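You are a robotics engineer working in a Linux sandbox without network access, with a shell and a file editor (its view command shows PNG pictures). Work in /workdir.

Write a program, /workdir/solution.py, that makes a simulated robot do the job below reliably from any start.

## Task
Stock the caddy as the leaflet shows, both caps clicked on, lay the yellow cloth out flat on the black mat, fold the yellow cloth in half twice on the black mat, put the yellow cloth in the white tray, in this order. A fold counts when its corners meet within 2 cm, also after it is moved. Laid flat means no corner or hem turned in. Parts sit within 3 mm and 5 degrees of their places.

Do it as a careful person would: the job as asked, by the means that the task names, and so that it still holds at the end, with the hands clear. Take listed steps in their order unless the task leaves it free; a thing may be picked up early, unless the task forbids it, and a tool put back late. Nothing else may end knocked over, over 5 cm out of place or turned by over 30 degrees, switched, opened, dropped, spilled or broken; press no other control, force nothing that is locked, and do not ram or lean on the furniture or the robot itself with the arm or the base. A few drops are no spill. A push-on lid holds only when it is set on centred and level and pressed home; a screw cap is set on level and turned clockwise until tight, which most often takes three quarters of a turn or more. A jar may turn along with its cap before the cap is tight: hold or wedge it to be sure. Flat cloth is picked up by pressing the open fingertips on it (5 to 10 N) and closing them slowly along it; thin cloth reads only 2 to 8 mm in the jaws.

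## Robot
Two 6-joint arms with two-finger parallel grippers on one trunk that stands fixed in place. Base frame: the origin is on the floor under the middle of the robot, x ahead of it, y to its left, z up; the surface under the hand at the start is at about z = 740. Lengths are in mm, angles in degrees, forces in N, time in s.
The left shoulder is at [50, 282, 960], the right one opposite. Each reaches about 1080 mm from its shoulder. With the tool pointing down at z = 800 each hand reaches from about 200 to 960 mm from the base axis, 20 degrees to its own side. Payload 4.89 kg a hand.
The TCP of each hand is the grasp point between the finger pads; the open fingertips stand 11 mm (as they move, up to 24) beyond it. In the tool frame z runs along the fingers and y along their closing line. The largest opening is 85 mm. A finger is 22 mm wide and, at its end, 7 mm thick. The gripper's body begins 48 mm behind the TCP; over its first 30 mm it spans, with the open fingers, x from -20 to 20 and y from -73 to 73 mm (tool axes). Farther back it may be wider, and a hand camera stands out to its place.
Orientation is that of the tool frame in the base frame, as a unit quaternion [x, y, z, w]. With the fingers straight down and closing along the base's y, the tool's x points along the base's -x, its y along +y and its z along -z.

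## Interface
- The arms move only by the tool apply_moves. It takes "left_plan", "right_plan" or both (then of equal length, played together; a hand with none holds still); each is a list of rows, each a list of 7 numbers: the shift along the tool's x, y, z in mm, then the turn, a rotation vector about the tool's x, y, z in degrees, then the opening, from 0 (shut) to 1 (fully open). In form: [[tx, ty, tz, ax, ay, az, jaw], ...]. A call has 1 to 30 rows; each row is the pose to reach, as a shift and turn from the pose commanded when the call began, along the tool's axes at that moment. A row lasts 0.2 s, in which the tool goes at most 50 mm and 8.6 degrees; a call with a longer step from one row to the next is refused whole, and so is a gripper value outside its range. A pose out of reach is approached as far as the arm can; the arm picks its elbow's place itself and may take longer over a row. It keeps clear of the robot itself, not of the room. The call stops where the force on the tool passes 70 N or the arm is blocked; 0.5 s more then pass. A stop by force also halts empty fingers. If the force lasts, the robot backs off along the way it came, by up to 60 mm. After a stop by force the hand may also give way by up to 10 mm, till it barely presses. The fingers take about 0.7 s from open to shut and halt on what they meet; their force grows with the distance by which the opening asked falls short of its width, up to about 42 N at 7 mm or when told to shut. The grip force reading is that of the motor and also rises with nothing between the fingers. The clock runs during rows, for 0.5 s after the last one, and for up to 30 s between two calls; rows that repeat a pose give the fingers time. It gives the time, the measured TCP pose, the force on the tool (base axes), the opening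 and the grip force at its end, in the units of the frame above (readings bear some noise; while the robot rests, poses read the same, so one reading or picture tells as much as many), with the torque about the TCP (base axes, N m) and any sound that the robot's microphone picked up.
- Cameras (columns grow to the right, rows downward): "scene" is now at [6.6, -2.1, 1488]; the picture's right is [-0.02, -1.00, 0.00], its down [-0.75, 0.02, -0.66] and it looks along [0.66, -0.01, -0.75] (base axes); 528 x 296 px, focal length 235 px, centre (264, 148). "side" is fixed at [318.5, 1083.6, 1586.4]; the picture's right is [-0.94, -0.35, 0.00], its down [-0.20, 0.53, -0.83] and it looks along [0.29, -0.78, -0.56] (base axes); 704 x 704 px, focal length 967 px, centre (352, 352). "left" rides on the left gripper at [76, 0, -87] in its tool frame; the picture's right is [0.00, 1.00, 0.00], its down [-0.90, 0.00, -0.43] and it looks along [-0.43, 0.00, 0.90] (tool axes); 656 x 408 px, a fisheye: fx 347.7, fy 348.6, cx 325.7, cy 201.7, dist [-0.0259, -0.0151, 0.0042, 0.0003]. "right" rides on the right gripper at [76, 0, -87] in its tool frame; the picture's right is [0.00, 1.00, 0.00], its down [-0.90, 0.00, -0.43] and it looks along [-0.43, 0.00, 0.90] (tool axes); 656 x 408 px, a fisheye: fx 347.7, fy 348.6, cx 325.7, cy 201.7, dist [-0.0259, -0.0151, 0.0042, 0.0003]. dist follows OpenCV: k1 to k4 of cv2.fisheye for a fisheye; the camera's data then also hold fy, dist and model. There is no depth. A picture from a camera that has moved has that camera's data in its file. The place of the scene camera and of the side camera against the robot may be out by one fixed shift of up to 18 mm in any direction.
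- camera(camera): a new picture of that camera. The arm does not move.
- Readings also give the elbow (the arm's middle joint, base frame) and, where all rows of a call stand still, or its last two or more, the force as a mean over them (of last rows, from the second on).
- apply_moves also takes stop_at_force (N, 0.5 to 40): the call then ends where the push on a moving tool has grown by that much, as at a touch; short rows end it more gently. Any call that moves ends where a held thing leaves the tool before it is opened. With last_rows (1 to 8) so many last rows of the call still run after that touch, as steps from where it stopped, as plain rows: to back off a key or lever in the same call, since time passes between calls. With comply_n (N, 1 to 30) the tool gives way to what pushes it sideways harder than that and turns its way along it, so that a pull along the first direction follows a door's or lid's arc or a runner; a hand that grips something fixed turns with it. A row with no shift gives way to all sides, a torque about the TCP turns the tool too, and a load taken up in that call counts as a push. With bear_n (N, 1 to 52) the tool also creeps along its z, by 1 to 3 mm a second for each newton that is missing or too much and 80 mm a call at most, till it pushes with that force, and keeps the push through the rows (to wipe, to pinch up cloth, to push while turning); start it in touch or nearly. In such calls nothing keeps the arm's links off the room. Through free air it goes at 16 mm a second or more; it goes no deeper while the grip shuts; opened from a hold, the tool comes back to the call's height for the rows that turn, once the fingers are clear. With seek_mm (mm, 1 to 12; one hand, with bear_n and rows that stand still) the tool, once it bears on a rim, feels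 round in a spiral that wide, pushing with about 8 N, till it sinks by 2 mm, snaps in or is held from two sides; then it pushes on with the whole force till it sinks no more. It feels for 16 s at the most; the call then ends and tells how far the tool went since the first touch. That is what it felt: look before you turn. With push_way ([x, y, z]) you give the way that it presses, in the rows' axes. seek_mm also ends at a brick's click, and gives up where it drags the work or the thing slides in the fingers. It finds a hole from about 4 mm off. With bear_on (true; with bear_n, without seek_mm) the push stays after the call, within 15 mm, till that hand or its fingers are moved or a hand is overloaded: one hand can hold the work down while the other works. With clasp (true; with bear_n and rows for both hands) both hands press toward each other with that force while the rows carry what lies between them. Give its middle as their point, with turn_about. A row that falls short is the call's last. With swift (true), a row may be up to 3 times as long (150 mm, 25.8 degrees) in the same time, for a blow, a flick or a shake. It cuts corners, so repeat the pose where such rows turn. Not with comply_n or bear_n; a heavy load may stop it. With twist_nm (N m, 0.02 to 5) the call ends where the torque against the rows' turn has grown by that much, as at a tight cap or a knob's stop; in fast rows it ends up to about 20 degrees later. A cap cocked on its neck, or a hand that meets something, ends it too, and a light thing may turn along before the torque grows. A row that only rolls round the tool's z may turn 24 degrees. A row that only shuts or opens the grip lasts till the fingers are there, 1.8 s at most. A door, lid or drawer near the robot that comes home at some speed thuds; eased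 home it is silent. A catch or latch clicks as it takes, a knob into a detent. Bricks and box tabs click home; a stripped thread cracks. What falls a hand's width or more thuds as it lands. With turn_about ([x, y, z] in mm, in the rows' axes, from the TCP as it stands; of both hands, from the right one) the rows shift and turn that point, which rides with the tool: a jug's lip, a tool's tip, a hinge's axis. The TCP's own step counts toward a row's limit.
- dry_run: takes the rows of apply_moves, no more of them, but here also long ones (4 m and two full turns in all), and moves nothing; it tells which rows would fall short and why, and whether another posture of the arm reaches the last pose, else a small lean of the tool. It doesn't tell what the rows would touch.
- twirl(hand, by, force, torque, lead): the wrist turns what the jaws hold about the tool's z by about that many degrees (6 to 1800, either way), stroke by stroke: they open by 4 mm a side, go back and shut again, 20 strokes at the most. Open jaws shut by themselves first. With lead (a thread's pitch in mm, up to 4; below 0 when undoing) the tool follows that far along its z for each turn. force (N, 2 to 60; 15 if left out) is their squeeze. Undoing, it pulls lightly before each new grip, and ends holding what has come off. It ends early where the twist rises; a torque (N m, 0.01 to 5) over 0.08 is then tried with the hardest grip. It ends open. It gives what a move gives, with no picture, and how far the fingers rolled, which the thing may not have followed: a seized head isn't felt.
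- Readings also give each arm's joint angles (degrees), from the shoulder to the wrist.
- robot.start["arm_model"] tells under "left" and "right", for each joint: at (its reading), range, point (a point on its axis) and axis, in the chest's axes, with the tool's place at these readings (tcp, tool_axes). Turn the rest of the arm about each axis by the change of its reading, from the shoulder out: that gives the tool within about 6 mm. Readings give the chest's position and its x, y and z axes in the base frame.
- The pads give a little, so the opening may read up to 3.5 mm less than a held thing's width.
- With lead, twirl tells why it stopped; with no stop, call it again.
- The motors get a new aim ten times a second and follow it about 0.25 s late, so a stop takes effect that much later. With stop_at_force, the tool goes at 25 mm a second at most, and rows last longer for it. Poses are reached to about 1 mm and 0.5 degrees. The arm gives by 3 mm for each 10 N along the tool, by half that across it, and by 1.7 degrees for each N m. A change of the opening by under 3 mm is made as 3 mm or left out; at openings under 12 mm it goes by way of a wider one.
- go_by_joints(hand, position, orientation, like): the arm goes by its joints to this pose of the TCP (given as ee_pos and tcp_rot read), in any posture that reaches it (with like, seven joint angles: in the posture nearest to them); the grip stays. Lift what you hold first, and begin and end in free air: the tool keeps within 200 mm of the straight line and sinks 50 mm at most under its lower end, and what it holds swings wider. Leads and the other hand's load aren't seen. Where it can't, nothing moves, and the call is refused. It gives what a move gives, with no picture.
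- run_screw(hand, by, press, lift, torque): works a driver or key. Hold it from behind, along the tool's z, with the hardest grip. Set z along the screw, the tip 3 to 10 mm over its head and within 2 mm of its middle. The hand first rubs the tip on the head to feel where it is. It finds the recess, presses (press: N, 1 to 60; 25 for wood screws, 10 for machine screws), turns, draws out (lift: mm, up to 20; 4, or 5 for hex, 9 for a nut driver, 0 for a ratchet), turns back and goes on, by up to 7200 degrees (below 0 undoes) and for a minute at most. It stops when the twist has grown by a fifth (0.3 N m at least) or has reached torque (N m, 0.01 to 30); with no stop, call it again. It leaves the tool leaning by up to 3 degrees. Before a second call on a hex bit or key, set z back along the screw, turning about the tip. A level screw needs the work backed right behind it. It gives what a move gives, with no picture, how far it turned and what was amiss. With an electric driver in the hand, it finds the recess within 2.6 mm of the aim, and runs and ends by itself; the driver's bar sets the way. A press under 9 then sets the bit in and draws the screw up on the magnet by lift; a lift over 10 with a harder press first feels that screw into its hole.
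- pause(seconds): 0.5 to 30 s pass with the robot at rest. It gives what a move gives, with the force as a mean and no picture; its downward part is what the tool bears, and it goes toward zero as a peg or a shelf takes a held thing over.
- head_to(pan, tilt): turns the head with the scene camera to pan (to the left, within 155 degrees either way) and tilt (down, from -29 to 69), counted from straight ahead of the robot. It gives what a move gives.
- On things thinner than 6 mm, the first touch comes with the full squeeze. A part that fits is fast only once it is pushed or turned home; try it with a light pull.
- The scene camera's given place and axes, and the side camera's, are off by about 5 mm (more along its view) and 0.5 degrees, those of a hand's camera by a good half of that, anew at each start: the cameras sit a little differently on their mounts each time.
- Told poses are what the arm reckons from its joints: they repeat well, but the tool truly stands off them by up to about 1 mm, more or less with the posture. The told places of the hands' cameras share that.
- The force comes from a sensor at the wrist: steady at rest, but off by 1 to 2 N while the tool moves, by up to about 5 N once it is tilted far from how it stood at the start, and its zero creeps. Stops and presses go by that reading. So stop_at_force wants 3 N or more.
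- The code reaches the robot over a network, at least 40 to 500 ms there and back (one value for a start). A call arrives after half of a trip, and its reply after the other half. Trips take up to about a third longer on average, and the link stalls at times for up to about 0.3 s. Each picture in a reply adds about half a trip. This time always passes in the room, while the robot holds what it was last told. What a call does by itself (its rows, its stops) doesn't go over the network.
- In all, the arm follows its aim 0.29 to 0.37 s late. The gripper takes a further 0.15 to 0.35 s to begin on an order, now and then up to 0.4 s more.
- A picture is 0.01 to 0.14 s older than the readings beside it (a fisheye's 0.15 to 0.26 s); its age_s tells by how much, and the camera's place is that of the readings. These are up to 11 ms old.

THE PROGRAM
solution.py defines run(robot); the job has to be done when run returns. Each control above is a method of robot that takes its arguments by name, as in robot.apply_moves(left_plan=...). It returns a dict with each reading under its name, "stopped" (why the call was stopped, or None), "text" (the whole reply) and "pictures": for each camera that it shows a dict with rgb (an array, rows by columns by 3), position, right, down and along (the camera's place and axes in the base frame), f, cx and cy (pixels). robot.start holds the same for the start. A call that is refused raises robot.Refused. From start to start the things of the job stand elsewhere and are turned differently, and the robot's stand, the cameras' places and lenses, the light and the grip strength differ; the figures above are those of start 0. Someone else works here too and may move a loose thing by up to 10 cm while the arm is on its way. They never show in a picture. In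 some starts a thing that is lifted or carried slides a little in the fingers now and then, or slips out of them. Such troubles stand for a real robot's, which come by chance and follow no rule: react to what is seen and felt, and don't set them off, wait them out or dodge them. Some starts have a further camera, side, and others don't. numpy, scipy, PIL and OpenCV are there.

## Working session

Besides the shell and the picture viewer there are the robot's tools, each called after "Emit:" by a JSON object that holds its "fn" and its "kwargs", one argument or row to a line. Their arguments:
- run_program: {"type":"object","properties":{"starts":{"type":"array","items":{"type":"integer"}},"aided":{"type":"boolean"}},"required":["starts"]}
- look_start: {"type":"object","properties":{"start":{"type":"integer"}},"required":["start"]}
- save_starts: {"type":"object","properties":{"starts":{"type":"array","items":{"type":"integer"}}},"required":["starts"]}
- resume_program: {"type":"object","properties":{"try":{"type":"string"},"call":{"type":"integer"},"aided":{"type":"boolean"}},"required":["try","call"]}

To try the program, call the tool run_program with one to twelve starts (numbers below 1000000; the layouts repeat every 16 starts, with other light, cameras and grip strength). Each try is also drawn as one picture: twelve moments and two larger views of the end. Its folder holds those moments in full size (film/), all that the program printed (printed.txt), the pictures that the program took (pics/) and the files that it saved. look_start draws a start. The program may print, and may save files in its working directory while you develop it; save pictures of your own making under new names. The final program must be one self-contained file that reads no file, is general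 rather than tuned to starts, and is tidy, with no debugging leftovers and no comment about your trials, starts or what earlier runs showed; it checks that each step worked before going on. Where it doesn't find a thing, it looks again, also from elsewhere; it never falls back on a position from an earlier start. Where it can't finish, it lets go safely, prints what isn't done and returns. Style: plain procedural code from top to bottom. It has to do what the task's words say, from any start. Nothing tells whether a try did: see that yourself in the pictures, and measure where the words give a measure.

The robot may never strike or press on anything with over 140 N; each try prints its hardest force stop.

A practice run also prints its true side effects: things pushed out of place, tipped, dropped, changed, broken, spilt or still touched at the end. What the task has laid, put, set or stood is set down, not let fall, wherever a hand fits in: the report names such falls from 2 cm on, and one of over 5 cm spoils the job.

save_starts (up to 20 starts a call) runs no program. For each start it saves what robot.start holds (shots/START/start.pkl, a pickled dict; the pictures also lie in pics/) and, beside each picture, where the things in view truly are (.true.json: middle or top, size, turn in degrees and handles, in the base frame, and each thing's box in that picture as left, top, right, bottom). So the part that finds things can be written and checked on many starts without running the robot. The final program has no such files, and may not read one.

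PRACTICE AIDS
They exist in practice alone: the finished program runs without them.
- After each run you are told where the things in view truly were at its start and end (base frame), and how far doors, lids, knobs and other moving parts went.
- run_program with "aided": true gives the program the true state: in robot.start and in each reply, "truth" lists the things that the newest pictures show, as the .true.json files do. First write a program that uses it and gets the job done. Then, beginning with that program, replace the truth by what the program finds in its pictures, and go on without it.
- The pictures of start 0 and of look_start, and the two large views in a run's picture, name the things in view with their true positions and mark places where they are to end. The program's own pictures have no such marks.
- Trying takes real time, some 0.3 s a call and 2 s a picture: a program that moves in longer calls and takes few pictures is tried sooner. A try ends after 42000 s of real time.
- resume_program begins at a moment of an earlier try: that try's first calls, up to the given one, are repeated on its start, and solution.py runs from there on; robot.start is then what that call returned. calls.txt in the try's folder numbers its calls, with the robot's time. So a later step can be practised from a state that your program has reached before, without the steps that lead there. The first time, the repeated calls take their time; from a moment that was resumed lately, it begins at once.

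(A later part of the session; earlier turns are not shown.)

Emit:
{"fn": "run_program", "kwargs": {
  "starts": [176,177,179,180,181,182,184,185,188,189,190,191],
  "aided": true
}}

```text
start 176: the program ran to its end; ended at 1626 s after 823 calls; force stops 0; side effects: polish cloth is still touched; picture: runs/051_start176/film.png
truly, at the start (base frame, mm): cleaning caddy middle [786.0, 333.0, 756.0], turned 168.0 degrees; screen spray middle [548.0, 345.0, 792.0], turned -125.0 degrees; dusting brush middle [615.0, 269.0, 787.0], turned -102.0 degrees; swab tube middle [493.0, 355.0, 773.0], turned 165.0 degrees; spray cap middle [620.0, 320.0, 754.0], turned 44.0 degrees; swab tube top middle [571.0, 399.0, 750.0], turned -161.0 degrees; yellow cloth middle [924.0, -416.0, 759.0], its own corners [[915.0, -433.0, 741.0], [1016.0, -378.0, 741.0], [949.0, -463.0, 773.0], [812.0, -466.0, 741.0]], 23% lying open; black mat top [683.0, -21.0, 742.0], turned -91.0 degrees; white tray top [604.0, -384.0, 744.0], turned -91.0 degrees; white tray middle [604.0, -384.0, 752.0], turned -91.0 degrees; battery packet middle [549.0, -563.0, 748.0], turned 2.0 degrees; bit packet middle [669.0, -566.0, 748.0], turned -5.0 degrees
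truly, at the end (base frame, mm): cleaning caddy middle [786.0, 333.0, 756.0], turned 168.0 degrees; screen spray middle [831.0, 323.0, 797.0], turned -125.0 degrees; dusting brush middle [783.0, 333.0, 793.0], turned -47.0 degrees; swab tube middle [741.0, 343.0, 779.0], turned 165.0 degrees; spray cap middle [831.0, 323.0, 840.0], turned 38.0 degrees; swab tube top middle [741.0, 343.0, 813.0], turned -159.0 degrees; yellow cloth middle [575.0, -48.0, 754.0], its own corners [[526.0, 75.0, 756.0], [625.0, -45.0, 743.0], [730.0, -125.0, 744.0], [541.0, -166.0, 747.0]], 41% lying open; black mat top [683.0, -21.0, 742.0], turned -91.0 degrees; white tray top [604.0, -384.0, 744.0], turned -91.0 degrees; white tray middle [604.0, -384.0, 752.0], turned -91.0 degrees; battery packet middle [549.0, -563.0, 748.0], turned 2.0 degrees; bit packet middle [669.0, -566.0, 748.0], turned -5.0 degrees
truly, parts that move: teal kit box right front ear turns from 90 (shut) to 0 (open) degrees: -0 at the start, -0 to -0 on the way, -0 at the end; teal kit box inner wall turns from 90 (shut) to 0 (open) degrees: -0 at the start, -0 to -0 on the way, -0 at the end; teal kit box wall top turns from 90 (shut) to 0 (open) degrees: -0 at the start, -0 to -0 on the way, -0 at the end; teal kit box left front ear turns from 90 (shut) to 0 (open) degrees: -0 at the start, -0 to -0 on the way, -0 at the end
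Not done: time

start 177: the program ran to its end; ended at 1514 s after 746 calls; force stops 0; side effects: polish cloth is still touched; picture: runs/051_start177/film.png
truly, at the start (base frame, mm): cleaning caddy middle [785.0, 301.0, 756.0], turned 97.0 degrees; screen spray middle [609.0, 378.0, 792.0], turned -163.0 degrees; dusting brush middle [498.0, 273.0, 787.0], turned -13.0 degrees; swab tube middle [697.0, 299.0, 773.0], turned -139.0 degrees; spray cap middle [516.0, 366.0, 754.0], turned -176.0 degrees; swab tube top middle [608.0, 277.0, 750.0], turned -98.0 degrees; yellow cloth middle [972.0, -387.0, 757.0], its own corners [[955.0, -403.0, 741.0], [1066.0, -358.0, 741.0], [1033.0, -310.0, 741.0], [826.0, -426.0, 741.0]], 32% lying open; black mat top [704.0, -37.0, 742.0], turned -88.0 degrees; white tray top [649.0, -404.0, 744.0], turned -88.0 degrees; white tray middle [649.0, -404.0, 752.0], turned -88.0 degrees; battery packet middle [606.0, -586.0, 748.0], turned 5.0 degrees; bit packet middle [726.0, -581.0, 748.0], turned -2.0 degrees; pick tin middle [821.0, -578.0, 748.0], turned -88.0 degrees
truly, at the end (base frame, mm): cleaning caddy middle [785.0, 301.0, 756.0], turned 97.0 degrees; screen spray middle [792.0, 255.0, 797.0], turned -163.0 degrees; dusting brush middle [784.0, 304.0, 793.0], turned -14.0 degrees; swab tube middle [779.0, 349.0, 779.0], turned -144.0 degrees; spray cap middle [792.0, 255.0, 840.0], turned -176.0 degrees; swab tube top middle [779.0, 349.0, 813.0], turned -100.0 degrees; yellow cloth middle [629.0, -70.0, 753.0], its own corners [[580.0, 53.0, 743.0], [564.0, -209.0, 762.0], [796.0, -148.0, 743.0], [673.0, -59.0, 743.0]], 53% lying open; black mat top [704.0, -37.0, 742.0], turned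 -88.0 degrees; white tray top [649.0, -404.0, 744.0], turned -88.0 degrees; white tray middle [649.0, -404.0, 752.0], turned -88.0 degrees; leaflet middle [1055.0, 53.0, 873.0], turned -90.0 degrees; battery packet middle [606.0, -586.0, 748.0], turned 5.0 degrees; bit packet middle [726.0, -581.0, 748.0], turned -2.0 degrees
truly, parts that move: teal kit box right front ear turns from 90 (shut) to 0 (open) degrees: -0 at the start, -0 to -0 on the way, -0 at the end; teal kit box inner wall turns from 90 (shut) to 0 (open) degrees: -0 at the start, -0 to -0 on the way, -0 at the end; teal kit box wall top turns from 90 (shut) to 0 (open) degrees: -0 at the start, -0 to -0 on the way, -0 at the end; teal kit box left front ear turns from 90 (shut) to 0 (open) degrees: -0 at the start, -0 to -0 on the way, -0 at the end; teal kit box front wall turns from 90 (shut) to 0 (open) degrees: -0 at the start, -0 to -0 on the way, -0 at the end
Not done: time

start 179: the program ran to its end; ended at 1698 s after 801 calls; force stops 0; side effects: polish cloth is still touched; picture: runs/051_start179/film.png
truly, at the start (base frame, mm): cleaning caddy middle [652.0, 300.0, 757.0], turned -166.0 degrees; screen spray middle [610.0, 388.0, 792.0], turned 44.0 degrees; dusting brush middle [839.0, 375.0, 787.0], turned -45.0 degrees; swab tube middle [518.0, 348.0, 773.0], turned -36.0 degrees; spray cap middle [454.0, 295.0, 754.0], turned -43.0 degrees; swab tube top middle [647.0, 449.0, 750.0], turned 175.0 degrees; yellow cloth middle [899.0, -352.0, 759.0], its own corners [[884.0, -367.0, 741.0], [1001.0, -331.0, 742.0], [897.0, -388.0, 775.0], [792.0, -400.0, 741.0]], 21% lying open; black mat top [683.0, 35.0, 742.0], turned -83.0 degrees; white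 tray top [658.0, -336.0, 744.0], turned -83.0 degrees; white tray middle [658.0, -336.0, 752.0], turned -83.0 degrees; battery packet middle [630.0, -520.0, 748.0], turned 10.0 degrees; bit packet middle [749.0, -506.0, 748.0], turned 3.0 degrees; pick tin middle [843.0, -494.0, 748.0], turned -83.0 degrees; leaflet middle [1022.0, 154.0, 873.0], turned -81.0 degrees; teal kit box inner wall middle [739.0, -632.0, 741.0], turned to -0.0 degrees (shut 90.0, open 0.0); teal kit box wall top middle [743.0, -660.0, 741.0], turned to -0.0 degrees (shut 90.0, open 0.0)
truly, at the end (base frame, mm): cleaning caddy middle [652.0, 300.0, 757.0], turned -166.0 degrees; screen spray middle [699.0, 313.0, 799.0], turned 43.0 degrees; dusting brush middle [651.0, 301.0, 794.0], turned -45.0 degrees; swab tube middle [607.0, 288.0, 781.0], turned -36.0 degrees; spray cap middle [698.0, 314.0, 841.0], turned -44.0 degrees; swab tube top middle [607.0, 290.0, 814.0], turned 178.0 degrees; yellow cloth middle [638.0, -78.0, 747.0], its own corners [[770.0, -112.0, 776.0], [788.0, -128.0, 743.0], [503.0, -161.0, 751.0], [511.0, -128.0, 771.0]], 46% lying open; black mat top [683.0, 35.0, 742.0], turned -83.0 degrees; white tray top [658.0, -336.0, 744.0], turned -83.0 degrees; white tray middle [658.0, -336.0, 752.0], turned -83.0 degrees; leaflet middle [1022.0, 154.0, 873.0], turned -81.0 degrees; pick tin middle [843.0, -494.0, 748.0], turned -83.0 degrees; bit packet middle [749.0, -506.0, 748.0], turned 3.0 degrees; battery packet middle [630.0, -520.0, 748.0], turned 10.0 degrees
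truly, parts that move: teal kit box inner wall turns from 90 (shut) to 0 (open) degrees: -0 at the start, -0 to -0 on the way, -0 at the end; teal kit box wall top turns from 90 (shut) to 0 (open) degrees: -0 at the start, -0 to -0 on the way, -0 at the end; teal kit box right front ear turns from 90 (shut) to 0 (open) degrees: -0 at the start, -0 to -0 on the way, -0 at the end; teal kit box front wall turns from 90 (shut) to 0 (open) degrees: -0 at the start, -0 to -0 on the way, -0 at the end; teal kit box left front ear turns from 90 (shut) to 0 (open) degrees: -0 at the start, -0 to -0 on the way, -0 at the end
Not done: time

start 180: the program ran to its end; ended at 1587 s after 880 calls; force stops 0; side effects: polish cloth is still touched; picture: runs/051_start180/film.png
truly, at the start (base frame, mm): cleaning caddy middle [605.0, 376.0, 756.0], turned -113.0 degrees; screen spray middle [434.0, 412.0, 792.0], turned 98.0 degrees; dusting brush middle [440.0, 339.0, 787.0], turned 55.0 degrees; swab tube middle [496.0, 359.0, 773.0], turned -36.0 degrees; spray cap middle [350.0, 437.0, 754.0], turned -151.0 degrees; swab tube top middle [504.0, 408.0, 750.0], turned -60.0 degrees; yellow cloth middle [838.0, -318.0, 760.0], its own corners [[835.0, -335.0, 741.0], [942.0, -280.0, 742.0], [858.0, -372.0, 768.0], [723.0, -353.0, 741.0]], 22% lying open; black mat top [584.0, 41.0, 742.0], turned -86.0 degrees; white tray top [540.0, -329.0, 744.0], turned -86.0 degrees; white tray middle [540.0, -329.0, 752.0], turned -86.0 degrees; leaflet middle [937.0, 81.0, 873.0], turned -85.0 degrees; bit packet middle [622.0, -503.0, 748.0], turned 0.0 degrees; battery packet middle [503.0, -512.0, 748.0], turned 7.0 degrees; pick tin middle [717.0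, -496.0, 748.0], turned -86.0 degrees
truly, at the end (base frame, mm): cleaning caddy middle [605.0, 376.0, 756.0], turned -113.0 degrees; screen spray middle [624.0, 420.0, 797.0], turned 95.0 degrees; dusting brush middle [604.0, 374.0, 793.0], turned 70.0 degrees; swab tube middle [587.0, 332.0, 779.0], turned -36.0 degrees; spray cap middle [624.0, 420.0, 840.0], turned -152.0 degrees; swab tube top middle [587.0, 332.0, 813.0], turned -60.0 degrees; yellow cloth middle [480.0, -9.0, 756.0], its own corners [[521.0, -62.0, 747.0], [570.0, 115.0, 758.0], [444.0, 109.0, 752.0], [436.0, -135.0, 766.0]], 48% lying open; black mat top [584.0, 41.0, 742.0], turned -86.0 degrees; white tray top [540.0, -329.0, 744.0], turned -86.0 degrees; white tray middle [540.0, -329.0, 752.0], turned -86.0 degrees; battery packet middle [503.0, -512.0, 748.0], turned 7.0 degrees; bit packet middle [622.0, -503.0, 748.0], turned 0.0 degrees
truly, parts that move: teal kit box inner wall turns from 90 (shut) to 0 (open) degrees: -0 at the start, -0 to -0 on the way, -0 at the end; teal kit box right front ear turns from 90 (shut) to 0 (open) degrees: -0 at the start, -0 to -0 on the way, -0 at the end; teal kit box wall top turns from 90 (shut) to 0 (open) degrees: -0 at the start, -0 to -0 on the way, -0 at the end; teal kit box front wall turns from 90 (shut) to 0 (open) degrees: -0 at the start, -0 to -0 on the way, -0 at the end; teal kit box left front ear turns from 90 (shut) to 0 (open) degrees: -0 at the start, -0 to -0 on the way, -0 at the end
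Not done: time

start 181: the program ran to its end; ended at 1371 s after 661 calls; force stops 0; side effects: polish cloth is still touched; picture: runs/051_start181/film.png
truly, at the start (base frame, mm): cleaning caddy middle [638.0, 447.0, 756.0], turned -91.0 degrees; screen spray middle [776.0, 437.0, 792.0], turned -93.0 degrees; dusting brush middle [450.0, 435.0, 787.0], turned 81.0 degrees; swab tube middle [708.0, 440.0, 773.0], turned 35.0 degrees; spray cap middle [514.0, 379.0, 754.0], turned -151.0 degrees; swab tube top middle [737.0, 530.0, 750.0], turned 170.0 degrees; yellow cloth middle [933.0, -240.0, 761.0], its own corners [[910.0, -261.0, 741.0], [1008.0, -211.0, 742.0], [933.0, -291.0, 778.0], [852.0, -307.0, 741.0]], 20% lying open; black mat top [654.0, 117.0, 742.0], turned -87.0 degrees; white tray top [607.0, -252.0, 744.0], turned -87.0 degrees; white tray middle [607.0, -252.0, 752.0], turned -87.0 degrees; leaflet middle [1001.0, 186.0, 873.0], turned -85.0 degrees; battery packet middle [567.0, -434.0, 748.0], turned 6.0 degrees
truly, at the end (base frame, mm): cleaning caddy middle [638.0, 447.0, 756.0], turned -91.0 degrees; screen spray middle [640.0, 494.0, 797.0], turned -52.0 degrees; dusting brush middle [638.0, 445.0, 793.0], turned 81.0 degrees; swab tube middle [638.0, 400.0, 779.0], turned -34.0 degrees; spray cap middle [640.0, 494.0, 840.0], turned -150.0 degrees; swab tube top middle [638.0, 400.0, 813.0], turned 99.0 degrees; yellow cloth middle [507.0, 104.0, 766.0], its own corners [[477.0, 217.0, 782.0], [551.0, 160.0, 750.0], [521.0, -60.0, 766.0], [591.0, 134.0, 764.0]], 29% lying open; black mat top [654.0, 117.0, 742.0], turned -87.0 degrees; white tray top [607.0, -252.0, 744.0], turned -87.0 degrees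; white tray middle [607.0, -252.0, 752.0], turned -87.0 degrees; battery packet middle [567.0, -434.0, 748.0], turned 6.0 degrees; bit packet middle [687.0, -427.0, 748.0], turned -1.0 degrees
truly, parts that move: teal kit box right front ear turns from 90 (shut) to 0 (open) degrees: -0 at the start, -0 to -0 on the way, -0 at the end; teal kit box inner wall turns from 90 (shut) to 0 (open) degrees: -0 at the start, -0 to -0 on the way, -0 at the end; teal kit box wall top turns from 90 (shut) to 0 (open) degrees: -0 at the start, -0 to -0 on the way, -0 at the end; teal kit box front wall turns from 90 (shut) to 0 (open) degrees: -0 at the start, -0 to -0 on the way, -0 at the end; teal kit box left front ear turns from 90 (shut) to 0 (open) degrees: -0 at the start, -0 to -0 on the way, -0 at the end
Not done: time

start 182: the program ran to its end; ended at 1812 s after 831 calls; force stops 0; side effects: polish cloth is still touched; picture: runs/051_start182/film.png
truly, at the start (base frame, mm): cleaning caddy middle [575.0, 273.0, 758.0], turned 92.0 degrees; screen spray middle [444.0, 349.0, 792.0], turned -5.0 degrees; dusting brush middle [384.0, 336.0, 787.0], turned -24.0 degrees; swab tube middle [483.0, 403.0, 773.0], turned 154.0 degrees; spray cap middle [559.0, 406.0, 754.0], turned 136.0 degrees; swab tube top middle [789.0, 355.0, 750.0], turned 104.0 degrees; yellow cloth middle [755.0, -411.0, 769.0], its own corners [[744.0, -405.0, 741.0], [828.0, -366.0, 744.0], [693.0, -391.0, 748.0], [647.0, -396.0, 742.0]], 20% lying open; black mat top [558.0, -3.0, 742.0], turned -97.0 degrees; white tray top [445.0, -357.0, 744.0], turned -97.0 degrees; white tray middle [445.0, -357.0, 752.0], turned -97.0 degrees; pick tin middle [587.0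, -555.0, 748.0], turned -97.0 degrees; bit packet middle [493.0, -544.0, 748.0], turned -11.0 degrees; leaflet middle [912.0, -9.0, 873.0], turned -99.0 degrees
truly, at the end (base frame, mm): cleaning caddy middle [575.0, 273.0, 758.0], turned 92.0 degrees; screen spray middle [577.0, 226.0, 800.0], turned 45.0 degrees; dusting brush middle [575.0, 275.0, 794.0], turned -24.0 degrees; swab tube middle [574.0, 319.0, 780.0], turned 154.0 degrees; spray cap middle [577.0, 227.0, 842.0], turned 137.0 degrees; swab tube top middle [574.0, 320.0, 813.0], turned 104.0 degrees; yellow cloth middle [510.0, -189.0, 758.0], its own corners [[321.0, -186.0, 743.0], [583.0, -224.0, 743.0], [683.0, -214.0, 762.0], [560.0, -130.0, 757.0]], 38% lying open; black mat top [558.0, -3.0, 742.0], turned -97.0 degrees; white tray top [445.0, -357.0, 744.0], turned -97.0 degrees; white tray middle [445.0, -357.0, 752.0], turned -97.0 degrees; battery packet middle [374.0, -529.0, 748.0], turned -4.0 degrees; bit packet middle [493.0, -544.0, 748.0], turned -11.0 degrees; pick tin middle [587.0, -555.0, 748.0], turned -97.0 degrees
truly, parts that move: teal kit box inner wall turns from 90 (shut) to 0 (open) degrees: -0 at the start, -0 to -0 on the way, -0 at the end; teal kit box wall top turns from 90 (shut) to 0 (open) degrees: -0 at the start, -0 to -0 on the way, -0 at the end; teal kit box front wall turns from 90 (shut) to 0 (open) degrees: -0 at the start, -0 to -0 on the way, -0 at the end; teal kit box left front ear turns from 90 (shut) to 0 (open) degrees: -0 at the start, -0 to -0 on the way, -0 at the end
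Not done: time

start 184: the program ran to its end; ended at 1450 s after 725 calls; force stops 0; side effects: none; picture: runs/051_start184/film.png
truly, at the start (base frame, mm): cleaning caddy middle [664.0, 370.0, 758.0], turned -174.0 degrees; screen spray middle [504.0, 373.0, 792.0], turned -68.0 degrees; dusting brush middle [439.0, 490.0, 787.0], turned -144.0 degrees; swab tube middle [437.0, 438.0, 773.0], turned 3.0 degrees; spray cap middle [390.0, 396.0, 754.0], turned 176.0 degrees; swab tube top middle [689.0, 496.0, 750.0], turned -33.0 degrees; yellow cloth middle [835.0, -195.0, 763.0], its own corners [[826.0, -211.0, 741.0], [935.0, -186.0, 741.0], [865.0, -206.0, 800.0], [724.0, -208.0, 741.0]], 22% lying open; black mat top [595.0, 105.0, 742.0], turned -84.0 degrees; white tray top [563.0, -265.0, 744.0], turned -84.0 degrees; white tray middle [563.0, -265.0, 752.0], turned -84.0 degrees; leaflet middle [951.0, 165.0, 873.0], turned -83.0 degrees; battery packet middle [531.0, -449.0, 748.0], turned 9.0 degrees; bit packet middle [650.0, -437.0, 748.0], turned 2.0 degrees
truly, at the end (base frame, mm): cleaning caddy middle [665.0, 370.0, 758.0], turned -174.0 degrees; screen spray middle [712.0, 378.0, 799.0], turned -68.0 degrees; dusting brush middle [662.0, 371.0, 794.0], turned 157.0 degrees; swab tube middle [618.0, 366.0, 781.0], turned 1.0 degrees; spray cap middle [712.0, 380.0, 842.0], turned 175.0 degrees; swab tube top middle [618.0, 368.0, 814.0], turned -36.0 degrees; yellow cloth middle [624.0, 75.0, 744.0], its own corners [[774.0, -63.0, 755.0], [761.0, 231.0, 747.0], [470.0, 212.0, 750.0], [487.0, -79.0, 750.0]], 98% lying open; black mat top [595.0, 105.0, 742.0], turned -84.0 degrees; white tray top [563.0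, -265.0, 744.0], turned -84.0 degrees; leaflet middle [951.0, 165.0, 873.0], turned -83.0 degrees
truly, parts that move: teal kit box right front ear turns from 90 (shut) to 0 (open) degrees: -0 at the start, -0 to -0 on the way, -0 at the end; teal kit box inner wall turns from 90 (shut) to 0 (open) degrees: -0 at the start, -0 to -0 on the way, -0 at the end; teal kit box wall top turns from 90 (shut) to 0 (open) degrees: -0 at the start, -0 to -0 on the way, -0 at the end; teal kit box front wall turns from 90 (shut) to 0 (open) degrees: -0 at the start, -0 to -0 on the way, -0 at the end; teal kit box left front ear turns from 90 (shut) to 0 (open) degrees: -0 at the start, -0 to -0 on the way, -0 at the end
Not done: the cloth could not be folded and put in the tray

start 185: the program ran to its end; ended at 1475 s after 722 calls; force stops 0; side effects: none; picture: runs/051_start185/film.png
truly, at the start (base frame, mm): cleaning caddy middle [606.0, 279.0, 756.0], turned -42.0 degrees; screen spray middle [373.0, 345.0, 792.0], turned 1.0 degrees; dusting brush middle [487.0, 252.0, 787.0], turned 44.0 degrees; swab tube middle [698.0, 179.0, 773.0], turned 6.0 degrees; spray cap middle [400.0, 204.0, 754.0], turned -92.0 degrees; swab tube top middle [405.0, 256.0, 750.0], turned -113.0 degrees; yellow cloth middle [755.0, -367.0, 760.0], its own corners [[737.0, -380.0, 741.0], [836.0, -323.0, 742.0], [739.0, -433.0, 755.0], [671.0, -440.0, 743.0]], 19% lying open; black mat top [556.0, -87.0, 742.0], turned -88.0 degrees; white tray top [498.0, -454.0, 744.0], turned -88.0 degrees; white tray middle [498.0, -454.0, 752.0], turned -88.0 degrees; pick tin middle [668.0, -628.0, 748.0], turned -88.0 degrees; bit packet middle [574.0, -631.0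, 748.0], turned -2.0 degrees; battery packet middle [454.0, -635.0, 748.0], turned 5.0 degrees; leaflet middle [917.0, -17.0, 873.0], turned -88.0 degrees; teal kit box inner wall middle [553.0, -756.0, 741.0], turned to -0.0 degrees (shut 90.0, open 0.0)
truly, at the end (base frame, mm): cleaning caddy middle [606.0, 279.0, 756.0], turned -42.0 degrees; screen spray middle [572.0, 310.0, 797.0], turned 0.0 degrees; dusting brush middle [607.0, 277.0, 793.0], turned 49.0 degrees; swab tube middle [642.0, 247.0, 779.0], turned 5.0 degrees; spray cap middle [572.0, 310.0, 840.0], turned -62.0 degrees; swab tube top middle [642.0, 247.0, 813.0], turned -115.0 degrees; yellow cloth middle [369.0, -258.0, 757.0], its own corners [[400.0, -269.0, 745.0], [379.0, -137.0, 753.0], [475.0, -275.0, 763.0], [372.0, -292.0, 766.0]], 29% lying open; black mat top [556.0, -87.0, 742.0], turned -88.0 degrees; white tray top [498.0, -454.0, 744.0], turned -88.0 degrees; white tray middle [498.0, -454.0, 752.0], turned -88.0 degrees; leaflet middle [917.0, -17.0, 873.0], turned -88.0 degrees; battery packet middle [454.0, -635.0, 748.0], turned 5.0 degrees; bit packet middle [574.0, -631.0, 748.0], turned -2.0 degrees
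truly, parts that move: teal kit box inner wall turns from 90 (shut) to 0 (open) degrees: -0 at the start, -0 to -0 on the way, -0 at the end; teal kit box wall top turns from 90 (shut) to 0 (open) degrees: -0 at the start, -0 to -0 on the way, -0 at the end; teal kit box left front ear turns from 90 (shut) to 0 (open) degrees: -0 at the start, -0 to -0 on the way, -0 at the end
Not done: time

start 188: the program ran to its end; ended at 1651 s after 703 calls; force stops 0; side effects: polish cloth is still touched; picture: runs/051_start188/film.png
truly, at the start (base frame, mm): cleaning caddy middle [772.0, 423.0, 756.0], turned -150.0 degrees; screen spray middle [655.0, 368.0, 792.0], turned -106.0 degrees; dusting brush middle [443.0, 408.0, 787.0], turned 29.0 degrees; swab tube middle [428.0, 331.0, 773.0], turned -173.0 degrees; spray cap middle [544.0, 409.0, 754.0], turned -91.0 degrees; swab tube top middle [552.0, 459.0, 750.0], turned 160.0 degrees; yellow cloth middle [827.0, -258.0, 762.0], its own corners [[810.0, -275.0, 741.0], [918.0, -250.0, 742.0], [744.0, -300.0, 756.0], [725.0, -297.0, 741.0]], 17% lying open; black mat top [621.0, 53.0, 742.0], turned -87.0 degrees; white tray top [568.0, -315.0, 744.0], turned -87.0 degrees; white tray middle [568.0, -315.0, 752.0], turned -87.0 degrees; bit packet middle [647.0, -491.0, 748.0], turned -1.0 degrees; pick tin middle [742.0, -487.0, 748.0], turned -87.0 degrees; battery packet middle [527.0, -497.0, 748.0], turned 6.0 degrees; teal kit box inner wall middle [628.0, -616.0, 741.0], turned to -0.0 degrees (shut 90.0, open 0.0)
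truly, at the end (base frame, mm): cleaning caddy middle [772.0, 423.0, 756.0], turned -150.0 degrees; screen spray middle [812.0, 447.0, 797.0], turned -106.0 degrees; dusting brush middle [770.0, 421.0, 793.0], turned 30.0 degrees; swab tube middle [732.0, 399.0, 779.0], turned -171.0 degrees; spray cap middle [812.0, 447.0, 840.0], turned -116.0 degrees; swab tube top middle [732.0, 399.0, 813.0], turned 163.0 degrees; yellow cloth middle [505.0, 81.0, 757.0], its own corners [[605.0, 114.0, 755.0], [480.0, 177.0, 757.0], [602.0, 90.0, 744.0], [488.0, -51.0, 749.0]], 24% lying open; black mat top [621.0, 53.0, 742.0], turned -87.0 degrees; white tray top [568.0, -315.0, 744.0], turned -87.0 degrees; white tray middle [568.0, -315.0, 752.0], turned -87.0 degrees
truly, parts that move: teal kit box inner wall turns from 90 (shut) to 0 (open) degrees: -0 at the start, -0 to -0 on the way, -0 at the end; teal kit box right front ear turns from 90 (shut) to 0 (open) degrees: -0 at the start, -0 to -0 on the way, -0 at the end; teal kit box wall top turns from 90 (shut) to 0 (open) degrees: -0 at the start, -0 to -0 on the way, -0 at the end; teal kit box front wall turns from 90 (shut) to 0 (open) degrees: -0 at the start, -0 to -0 on the way, -0 at the end; teal kit box left front ear turns from 90 (shut) to 0 (open) degrees: -0 at the start, -0 to -0 on the way, -0 at the end
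Not done: time

start 189: the program ran to its end; ended at 1914 s after 1065 calls; force stops 0; side effects: polish cloth is still touched; picture: runs/051_start189/film.png
truly, at the start (base frame, mm): cleaning caddy middle [632.0, 345.0, 756.0], turned -159.0 degrees; screen spray middle [446.0, 381.0, 792.0], turned 48.0 degrees; dusting brush middle [457.0, 293.0, 787.0], turned -67.0 degrees; swab tube middle [377.0, 400.0, 773.0], turned -48.0 degrees; spray cap middle [508.0, 278.0, 754.0], turned -163.0 degrees; swab tube top middle [502.0, 353.0, 750.0], turned 119.0 degrees; yellow cloth middle [763.0, -336.0, 758.0], its own corners [[743.0, -331.0, 741.0], [867.0, -298.0, 742.0], [777.0, -389.0, 743.0], [666.0, -419.0, 741.0]], 25% lying open; black mat top [602.0, -15.0, 742.0], turned -90.0 degrees; white tray top [530.0, -380.0, 744.0], turned -90.0 degrees; white tray middle [530.0, -380.0, 752.0], turned -90.0 degrees; bit packet middle [598.0, -560.0, 748.0], turned -4.0 degrees
truly, at the end (base frame, mm): cleaning caddy middle [632.0, 345.0, 756.0], turned -159.0 degrees; screen spray middle [676.0, 362.0, 797.0], turned 28.0 degrees; dusting brush middle [630.0, 345.0, 793.0], turned -61.0 degrees; swab tube middle [589.0, 327.0, 779.0], turned -44.0 degrees; spray cap middle [676.0, 362.0, 840.0], turned -163.0 degrees; swab tube top middle [589.0, 327.0, 813.0], turned 119.0 degrees; yellow cloth middle [477.0, -133.0, 753.0], its own corners [[629.0, -125.0, 765.0], [487.0, -118.0, 743.0], [376.0, -222.0, 798.0], [464.0, -57.0, 743.0]], 41% lying open; black mat top [602.0, -15.0, 742.0], turned -90.0 degrees; white tray top [530.0, -380.0, 744.0], turned -90.0 degrees; white tray middle [530.0, -380.0, 752.0], turned -90.0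 degrees; leaflet middle [961.0, -45.0, 873.0], turned -91.0 degrees; battery packet middle [478.0, -559.0, 748.0], turned 3.0 degrees; bit packet middle [598.0, -560.0, 748.0], turned -4.0 degrees; pick tin middle [693.0, -561.0, 748.0], turned -90.0 degrees
truly, parts that move: teal kit box inner wall turns from 90 (shut) to 0 (open) degrees: -0 at the start, -0 to -0 on the way, -0 at the end; teal kit box right front ear turns from 90 (shut) to 0 (open) degrees: -0 at the start, -0 to -0 on the way, -0 at the end; teal kit box wall top turns from 90 (shut) to 0 (open) degrees: -0 at the start, -0 to -0 on the way, -0 at the end; teal kit box left front ear turns from 90 (shut) to 0 (open) degrees: -0 at the start, -0 to -0 on the way, -0 at the end
Not done: time

start 190: the program ran to its end; ended at 1510 s after 808 calls; force stops 0; side effects: polish cloth is still touched; picture: runs/051_start190/film.png
truly, at the start (base frame, mm): cleaning caddy middle [775.0, 217.0, 757.0], turned 93.0 degrees; screen spray middle [610.0, 330.0, 792.0], turned 144.0 degrees; dusting brush middle [677.0, 277.0, 787.0], turned -35.0 degrees; swab tube middle [703.0, 333.0, 773.0], turned -41.0 degrees; spray cap middle [567.0, 251.0, 754.0], turned 165.0 degrees; swab tube top middle [557.0, 370.0, 750.0], turned 129.0 degrees; yellow cloth middle [826.0, -423.0, 762.0], its own corners [[796.0, -440.0, 744.0], [894.0, -421.0, 742.0], [773.0, -426.0, 756.0], [731.0, -474.0, 741.0]], 23% lying open; black mat top [674.0, -55.0, 742.0], turned -97.0 degrees; white tray top [562.0, -409.0, 744.0], turned -97.0 degrees; white tray middle [562.0, -409.0, 752.0], turned -97.0 degrees; bit packet middle [610.0, -596.0, 748.0], turned -11.0 degrees; pick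 tin middle [705.0, -608.0, 748.0], turned -97.0 degrees; leaflet middle [1032.0, -13.0, 873.0], turned -98.0 degrees; battery packet middle [491.0, -582.0, 748.0], turned -4.0 degrees
truly, at the end (base frame, mm): cleaning caddy middle [775.0, 217.0, 757.0], turned 93.0 degrees; screen spray middle [778.0, 171.0, 800.0], turned 144.0 degrees; dusting brush middle [775.0, 221.0, 794.0], turned -35.0 degrees; swab tube middle [774.0, 264.0, 780.0], turned -42.0 degrees; spray cap middle [778.0, 172.0, 842.0], turned 166.0 degrees; swab tube top middle [774.0, 265.0, 813.0], turned 130.0 degrees; yellow cloth middle [604.0, -79.0, 755.0], its own corners [[538.0, -182.0, 768.0], [545.0, 59.0, 767.0], [702.0, 41.0, 743.0], [680.0, -226.0, 754.0]], 56% lying open; black mat top [674.0, -55.0, 742.0], turned -97.0 degrees; white tray top [562.0, -409.0, 744.0], turned -97.0 degrees; leaflet middle [1032.0, -13.0, 873.0], turned -98.0 degrees; white tray middle [562.0, -409.0, 752.0], turned -97.0 degrees
truly, parts that move: teal kit box inner wall turns from 90 (shut) to 0 (open) degrees: -0 at the start, -0 to -0 on the way, -0 at the end; teal kit box right front ear turns from 90 (shut) to 0 (open) degrees: -0 at the start, -0 to -0 on the way, -0 at the end; teal kit box wall top turns from 90 (shut) to 0 (open) degrees: -0 at the start, -0 to -0 on the way, -0 at the end; teal kit box left front ear turns from 90 (shut) to 0 (open) degrees: -0 at the start, -0 to -0 on the way, -0 at the end
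Not done: time

start 191: the program ran to its end; ended at 1269 s after 673 calls; force stops 1, the hardest at 73 N; side effects: polish cloth is still touched; picture: runs/051_start191/film.png
truly, at the start (base frame, mm): cleaning caddy middle [550.0, 444.0, 756.0], turned -81.0 degrees; screen spray middle [352.0, 342.0, 792.0], turned -21.0 degrees; dusting brush middle [625.0, 437.0, 787.0], turned -32.0 degrees; swab tube middle [418.0, 347.0, 773.0], turned 76.0 degrees; spray cap middle [478.0, 422.0, 754.0], turned 66.0 degrees; swab tube top middle [388.0, 451.0, 750.0], turned -26.0 degrees; yellow cloth middle [877.0, -245.0, 762.0], its own corners [[864.0, -262.0, 742.0], [975.0, -243.0, 742.0], [850.0, -294.0, 756.0], [776.0, -287.0, 741.0]], 19% lying open; black mat top [599.0, 79.0, 742.0], turned -84.0 degrees; white tray top [567.0, -291.0, 744.0], turned -84.0 degrees; white tray middle [567.0, -291.0, 752.0], turned -84.0 degrees; leaflet middle [942.0, 180.0, 873.0], turned -82.0 degrees
truly, at the end (base frame, mm): cleaning caddy middle [550.0, 444.0, 756.0], turned -81.0 degrees; screen spray middle [543.0, 490.0, 797.0], turned -60.0 degrees; dusting brush middle [550.0, 442.0, 793.0], turned -97.0 degrees; swab tube middle [558.0, 397.0, 779.0], turned 76.0 degrees; spray cap middle [543.0, 490.0, 840.0], turned 141.0 degrees; swab tube top middle [558.0, 397.0, 813.0], turned -31.0 degrees; yellow cloth middle [467.0, -80.0, 762.0], its own corners [[555.0, -82.0, 760.0], [535.0, -1.0, 758.0], [437.0, -7.0, 748.0], [407.0, -149.0, 799.0]], 33% lying open; black mat top [599.0, 79.0, 742.0], turned -84.0 degrees; white tray top [567.0, -291.0, 744.0], turned -84.0 degrees; white tray middle [567.0, -291.0, 752.0], turned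 -84.0 degrees; battery packet middle [535.0, -475.0, 748.0], turned 9.0 degrees; bit packet middle [655.0, -463.0, 748.0], turned 2.0 degrees; leaflet middle [942.0, 180.0, 873.0], turned -82.0 degrees
truly, parts that move: teal kit box right front ear turns from 90 (shut) to 0 (open) degrees: -0 at the start, -0 to -0 on the way, -0 at the end; teal kit box inner wall turns from 90 (shut) to 0 (open) degrees: -0 at the start, -0 to -0 on the way, -0 at the end; teal kit box wall top turns from 90 (shut) to 0 (open) degrees: -0 at the start, -0 to -0 on the way, -0 at the end; teal kit box front wall turns from 90 (shut) to 0 (open) degrees: -0 at the start, -0 to -0 on the way, -0 at the end; teal kit box left front ear turns from 90 (shut) to 0 (open) degrees: -0 at the start, -0 to -0 on the way, -0 at the end
Not done: time
```

```bash
cd /workdir && python3 summ.py 051
```

```text
176 tip=48 margin=36  | open r3 l1 s264 r3 s216 l2 s299 r1 s182 >67@253 | hem l3r3 >99@272 | fold1 l3r9 >50@299g13 | fold2 >47@315g281 | hem l2r9 >99@334 | fold1 l3r3 >53@361g10 | fold2 >51@377g292 | hem l3r4 >49@396 | hem l2r2 >46@415 | hem l3r3 >46@434 | hem l4r4 >51@453 | hem l4r4 >51@472 | open r2 l2 s330 r0 r3 s216 l2 s228 >67@554 | hem l2r2 >94@573 | iron LEFT@579 >92@587 | hem l3r2 >99@606 | fold1 l3r3 >49@633g21 | hem l10r2 >55@652 | hem l2r0 LEFT@662 r3 >53@678 | hem l3r4 >56@697 | open r2 l3 s329 r3 s218 l0 l8 s184 r1 s233 l2 s256 r2 s213
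177 tip=48 margin=36  | open r0 r2 l3 s326 r0 r2 s215 l2 s238 >59@265 | hem l3r3 >98@284 | iron >98@297 | hem l2r2 >98@316 | fold1 l3r2 >50@343g9 | fold2 >49@359g288 | hem l2r3 >53@378 | hem l2r2 >52@397 | hem l2r3 >45@416 | open r1 LEFT@424 >40@430 | open r2 l0 l2 s264 r3 s209 l4 s172 r0 r2 s227 l3 s142 >27@555 | open r3 l1 LEFT@576 >20@584 | open r3 l2 s246 r2 s203 l2 s223 r4 s200 l2 s155 >28@696 | open r2 l2 s330 r3 s233
179 tip=48 margin=36  | open r2 l0 l3 s315 r3 s171 l2 s317 r0 r2 s211 >72@283 | hem l3r3 >98@302 | iron >68@331 | hem l3r3 >91@350 | iron >91@363 | hem l2r3 >97@382 | iron >40@403 | open r2 l2 s331 r1 LEFT@442 >18@451 | open r3 l0 l2 s261 r2 s219 l0 l3 s228 r0 r3 s208 l2 s251 r3 s160 >56@598 | open r2 l2 s330 r0 r2 s213 >76@663 | hem l3r3 >96@682 | iron >97@695 | hem l2r3 >98@714 | iron >98@727 | hem l2r3 >98@746 | iron >98@759 | hem l3r3 >100@778 | iron >100@791 | fold1 l2r3
180 tip=58 margin=36  | open r3 LEFT@172 l0 l2 s262 r2 s216 >71@218 | hem l3r3 >97@237 | fold1 l3r3 LEFT@256 >50@265g20 | fold2 >48@292g277 | hem l2r2 >50@311 | hem l3r2 >52@330 | hem l3r2 >57@349 | hem l3r4 >55@368 | open r3 l0 l4 s244 r2 s234 l2 s138 r3 s318 l0 l3 s197 >73@493 | hem l3r3 >96@512 | iron >67@533 | hem l3r2 >97@552 | iron >97@573 | hem l3r3 >98@592 | iron >98@605 | fold1 l2r3 >49@632g32 | fold2 >50@648g284 | hem l4r3 >50@667 | hem l4r4 >47@686 | hem l3r4 >47@705 | hem l2r4 >48@724 | open r0 r3 l0 l3 s330 r3 s198 SHORT:hover@787 SHORT:rise@791 SHORT:rise@792 SHORT:rise@793 >38@799 | open r2 l1 s280 >18@830 | open r3 l0 l2 s316 r2 s213
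181 tip=48 margin=36  | open r3 l4 s247 r2 s161 >32@222 | open r4 l3 s258 r2 s186 l2 s243 r2 s191 l1 LEFT@314 >24@323 | open r2 >20@337 | open r2 >20@352 | open r4 l0 l8 s320 r3 s204 SHORT:hover@408 SHORT:rise@412 SHORT:rise@413 SHORT:rise@414 >32@421 | open r4 l0 l1 s330 r2 s330 l0 l2 LEFT@491 >18@500 | open r2 l3 s305 r2 LEFT@539 >21@548 | open r3 LEFT@566 l0 l12 s184 r4 s156 >23@612 | open r2 LEFT@622 >30@631 | open r2 l0 l3 s267
182 tip=58 margin=36  | open r2 l4 s281 r0 r2 s210 >71@215 | hem l3r3 >98@234 | fold1 l3r2 >49@261g63 | hem l2r2 >98@280 | fold1 l3r2 LEFT@299 >50@308g20 | fold2 >49@324g283 | hem l2r2 >59@343 | hem l3r3 >96@362 | iron >41@375 | open r2 l2 s316 r0 r2 s200 >63@440 | hem l3r3 >95@459 | iron >96@472 | fold1 l2r3 >50@499g25 | hem l8r2 >51@518 | hem l3r4 >51@537 | hem l3r3 >51@556 | hem l3r2 >54@575 | hem l3r2 >93@594 | iron >60@607 | open r2 l2 s311 r0 r2 s201 >67@672 | hem l3r3 >96@691 | iron >96@704 | fold1 l3r3 >50@731g10 | fold2 >49@747g293 | open r1 LEFT@755 >32@761 | open r2 l1 s330 r1 LEFT@799 >36@808 | open r2 l1 s329
184 tip=58 margin=36  | open r3 l2 s273 r2 s232 >65@215 | hem l3r3 >97@234 | iron >97@247 | hem l2r3 >99@266 | fold1 SHORT:hover@267 >99@272g292 | fold1 SHORT:hover@273 >99@278g292 | fold1 SHORT:hover@279 >99@284g292 | fold1 SHORT:hover@285 >99@290g292 | fold1 SHORT:hover@291 >99@296g292 | fold1 SHORT:hover@297 SHORT:park@299 >99@303g292 | fold1 l3r3 >50@330g13 | fold2 >47@363g279 | hem l2r2 >54@382 | hem l2r2 >51@401 | hem l8r4 >55@420 | hem l2r3 >96@439 | iron >74@460 | hem l3r3 >97@479 | iron >97@500 | open r2 l2 s326 r0 r0 >55@553 | hem l3r3 >55@572 | open r2 l2 s269 r0 r2 s191 >61@636 | hem l2r11 >95@655 | iron >95@668 | hem l2r3 >95@687 | hem l3r3 >98@706 | iron >98@719 | fold1 SHORT:hover@720 >98@725g291
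185 tip=58 margin=36  | open r2 l3 s330 r3 LEFT@188 >24@197 | open r4 l3 s212 r4 s210 l6 s162 r2 s213 l0 l3 s208 r3 s195 >41@331 | open r3 l0 l3 s327 r3 s202 >61@396 | hem l3r12 >90@415 | iron >93@444 | hem l3r3 >98@463 | fold1 l3r3 >50@490g14 | fold2 >47@517g285 | hem l3r12 >56@536 | hem l3r3 >43@555 | open r0 r2 l2 LEFT@582 >41@591 | open r3 l1 s295 r3 LEFT@630 s228 >19@640 | open r4 l2 s293 r2 s194 l2 >17@705 | open r6
188 tip=48 margin=24  | open LEFT@163 r0 r3 l2 LEFT@186 s265 r2 s331 l3 s274 >63@240 | hem l3r4 >85@259 | hem l8r3 >97@278 | iron >97@291 | hem l3r3 >98@310 | iron >98@323 | hem l2r3 >100@342 | fold1 l2r3 >50@369g21 | fold2 >50@385g296 | hem l11r2 >54@404 | hem l2r2 >56@423 | hem l2r2 >98@442 | iron >31@463 | open r2 l2 s231 r3 s179 l0 s330 r3 s330 l2 s316 r2 s213 >28@590 | open r2 LEFT@598 >30@607 | open r4 l0 l3 s294 r2 s199 l2 s317 r1 LEFT@688 >25@697 | open r2
189 tip=58 margin=36  | open r2 l2 s259 r2 s179 >74@206 | hem l3r2 >98@225 | iron >98@238 | fold1 l3r3 >50@265g18 | fold2 >48@303g277 | hem l2r2 >86@322 | iron >85@351 | hem l3r3 >96@370 | fold1 l3r2 >51@397g34 | fold2 >50@432g292 | hem l3r3 >50@451 | hem l0r3 l3 >49@477 | hem l3r2 >50@496 | hem l2r4 >50@515 | hem l3r3 >52@534 | open r2 l3 s276 >83@573 | hem l2r2 >91@592 | iron >95@613 | hem l3r2 >97@632 | iron >98@645 | fold1 l3r2 >50@672g29 | fold2 >48@703g290 | hem l2r2 >49@722 | hem l2r2 >98@741 | iron >98@754 | fold1 l3r3 >50@781g18 | fold2 >48@797g290 | hem l2r2 >53@816 | hem l2r2 >55@835 | hem l3r2 >96@854 | iron >96@867 | fold1 l3r2 >49@894g27 | fold2 >50@921g293 | hem l2r4 >54@940 | hem l2r2 >52@959 | hem l3r3 >51@978 | hem l3r3 >50@997 | hem l2r2 >45@1016 | open r2 l1 s322 >44@1048 | open r3
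190 tip=58 margin=24  | open r2 l2 s196 >56@197 | hem l2r3 >99@216 | fold1 l3r2 >52@243g12 | fold2 >46@274g282 | open r2 LEFT@293 l1 s330 r2 s330 l2 LEFT@331 >22@340 | open r0 r4 >20@369 | open r2 >24@396 | open r2 l2 s303 r0 r2 s211 l0 l2 s229 r0 r2 s173 l3 s242 r2 s253 >37@544 | open r2 l2 s299 r0 r2 s200 >69@608 | hem l3r2 >97@627 | iron >97@640 | fold1 l2r3 >49@667g18 | fold2 >48@683g281 | open r2 LEFT@691 >36@700 | open r2 l2 s232 r3 s189 l2 s276 r0 r2 s211 l2 s220
191 tip=58 margin=24  | open r3 l0 l3 s309 r3 s216 l3 s302 r0 r3 s153 l3 s304 r4 s181 >26@295 | open r3 l2 LEFT@316 s319 >14@326 | open r3 l0 l2 s233 r3 s192 l0 l3 s205 r2 s179 l2 LEFT@433 s267 >21@443 | open r7 l3 s193 r3 s155 >31@500 | open r2 l1 LEFT@520 >22@529 | open r3 LEFT@547 l0 l3 s279 r3 s176 l3 s182 r3 s184 l0 l8 s108 SHORT:open_out@644 SHORT:hover@646 STOP:rise/go_through@651 >30@656 | open r3
```

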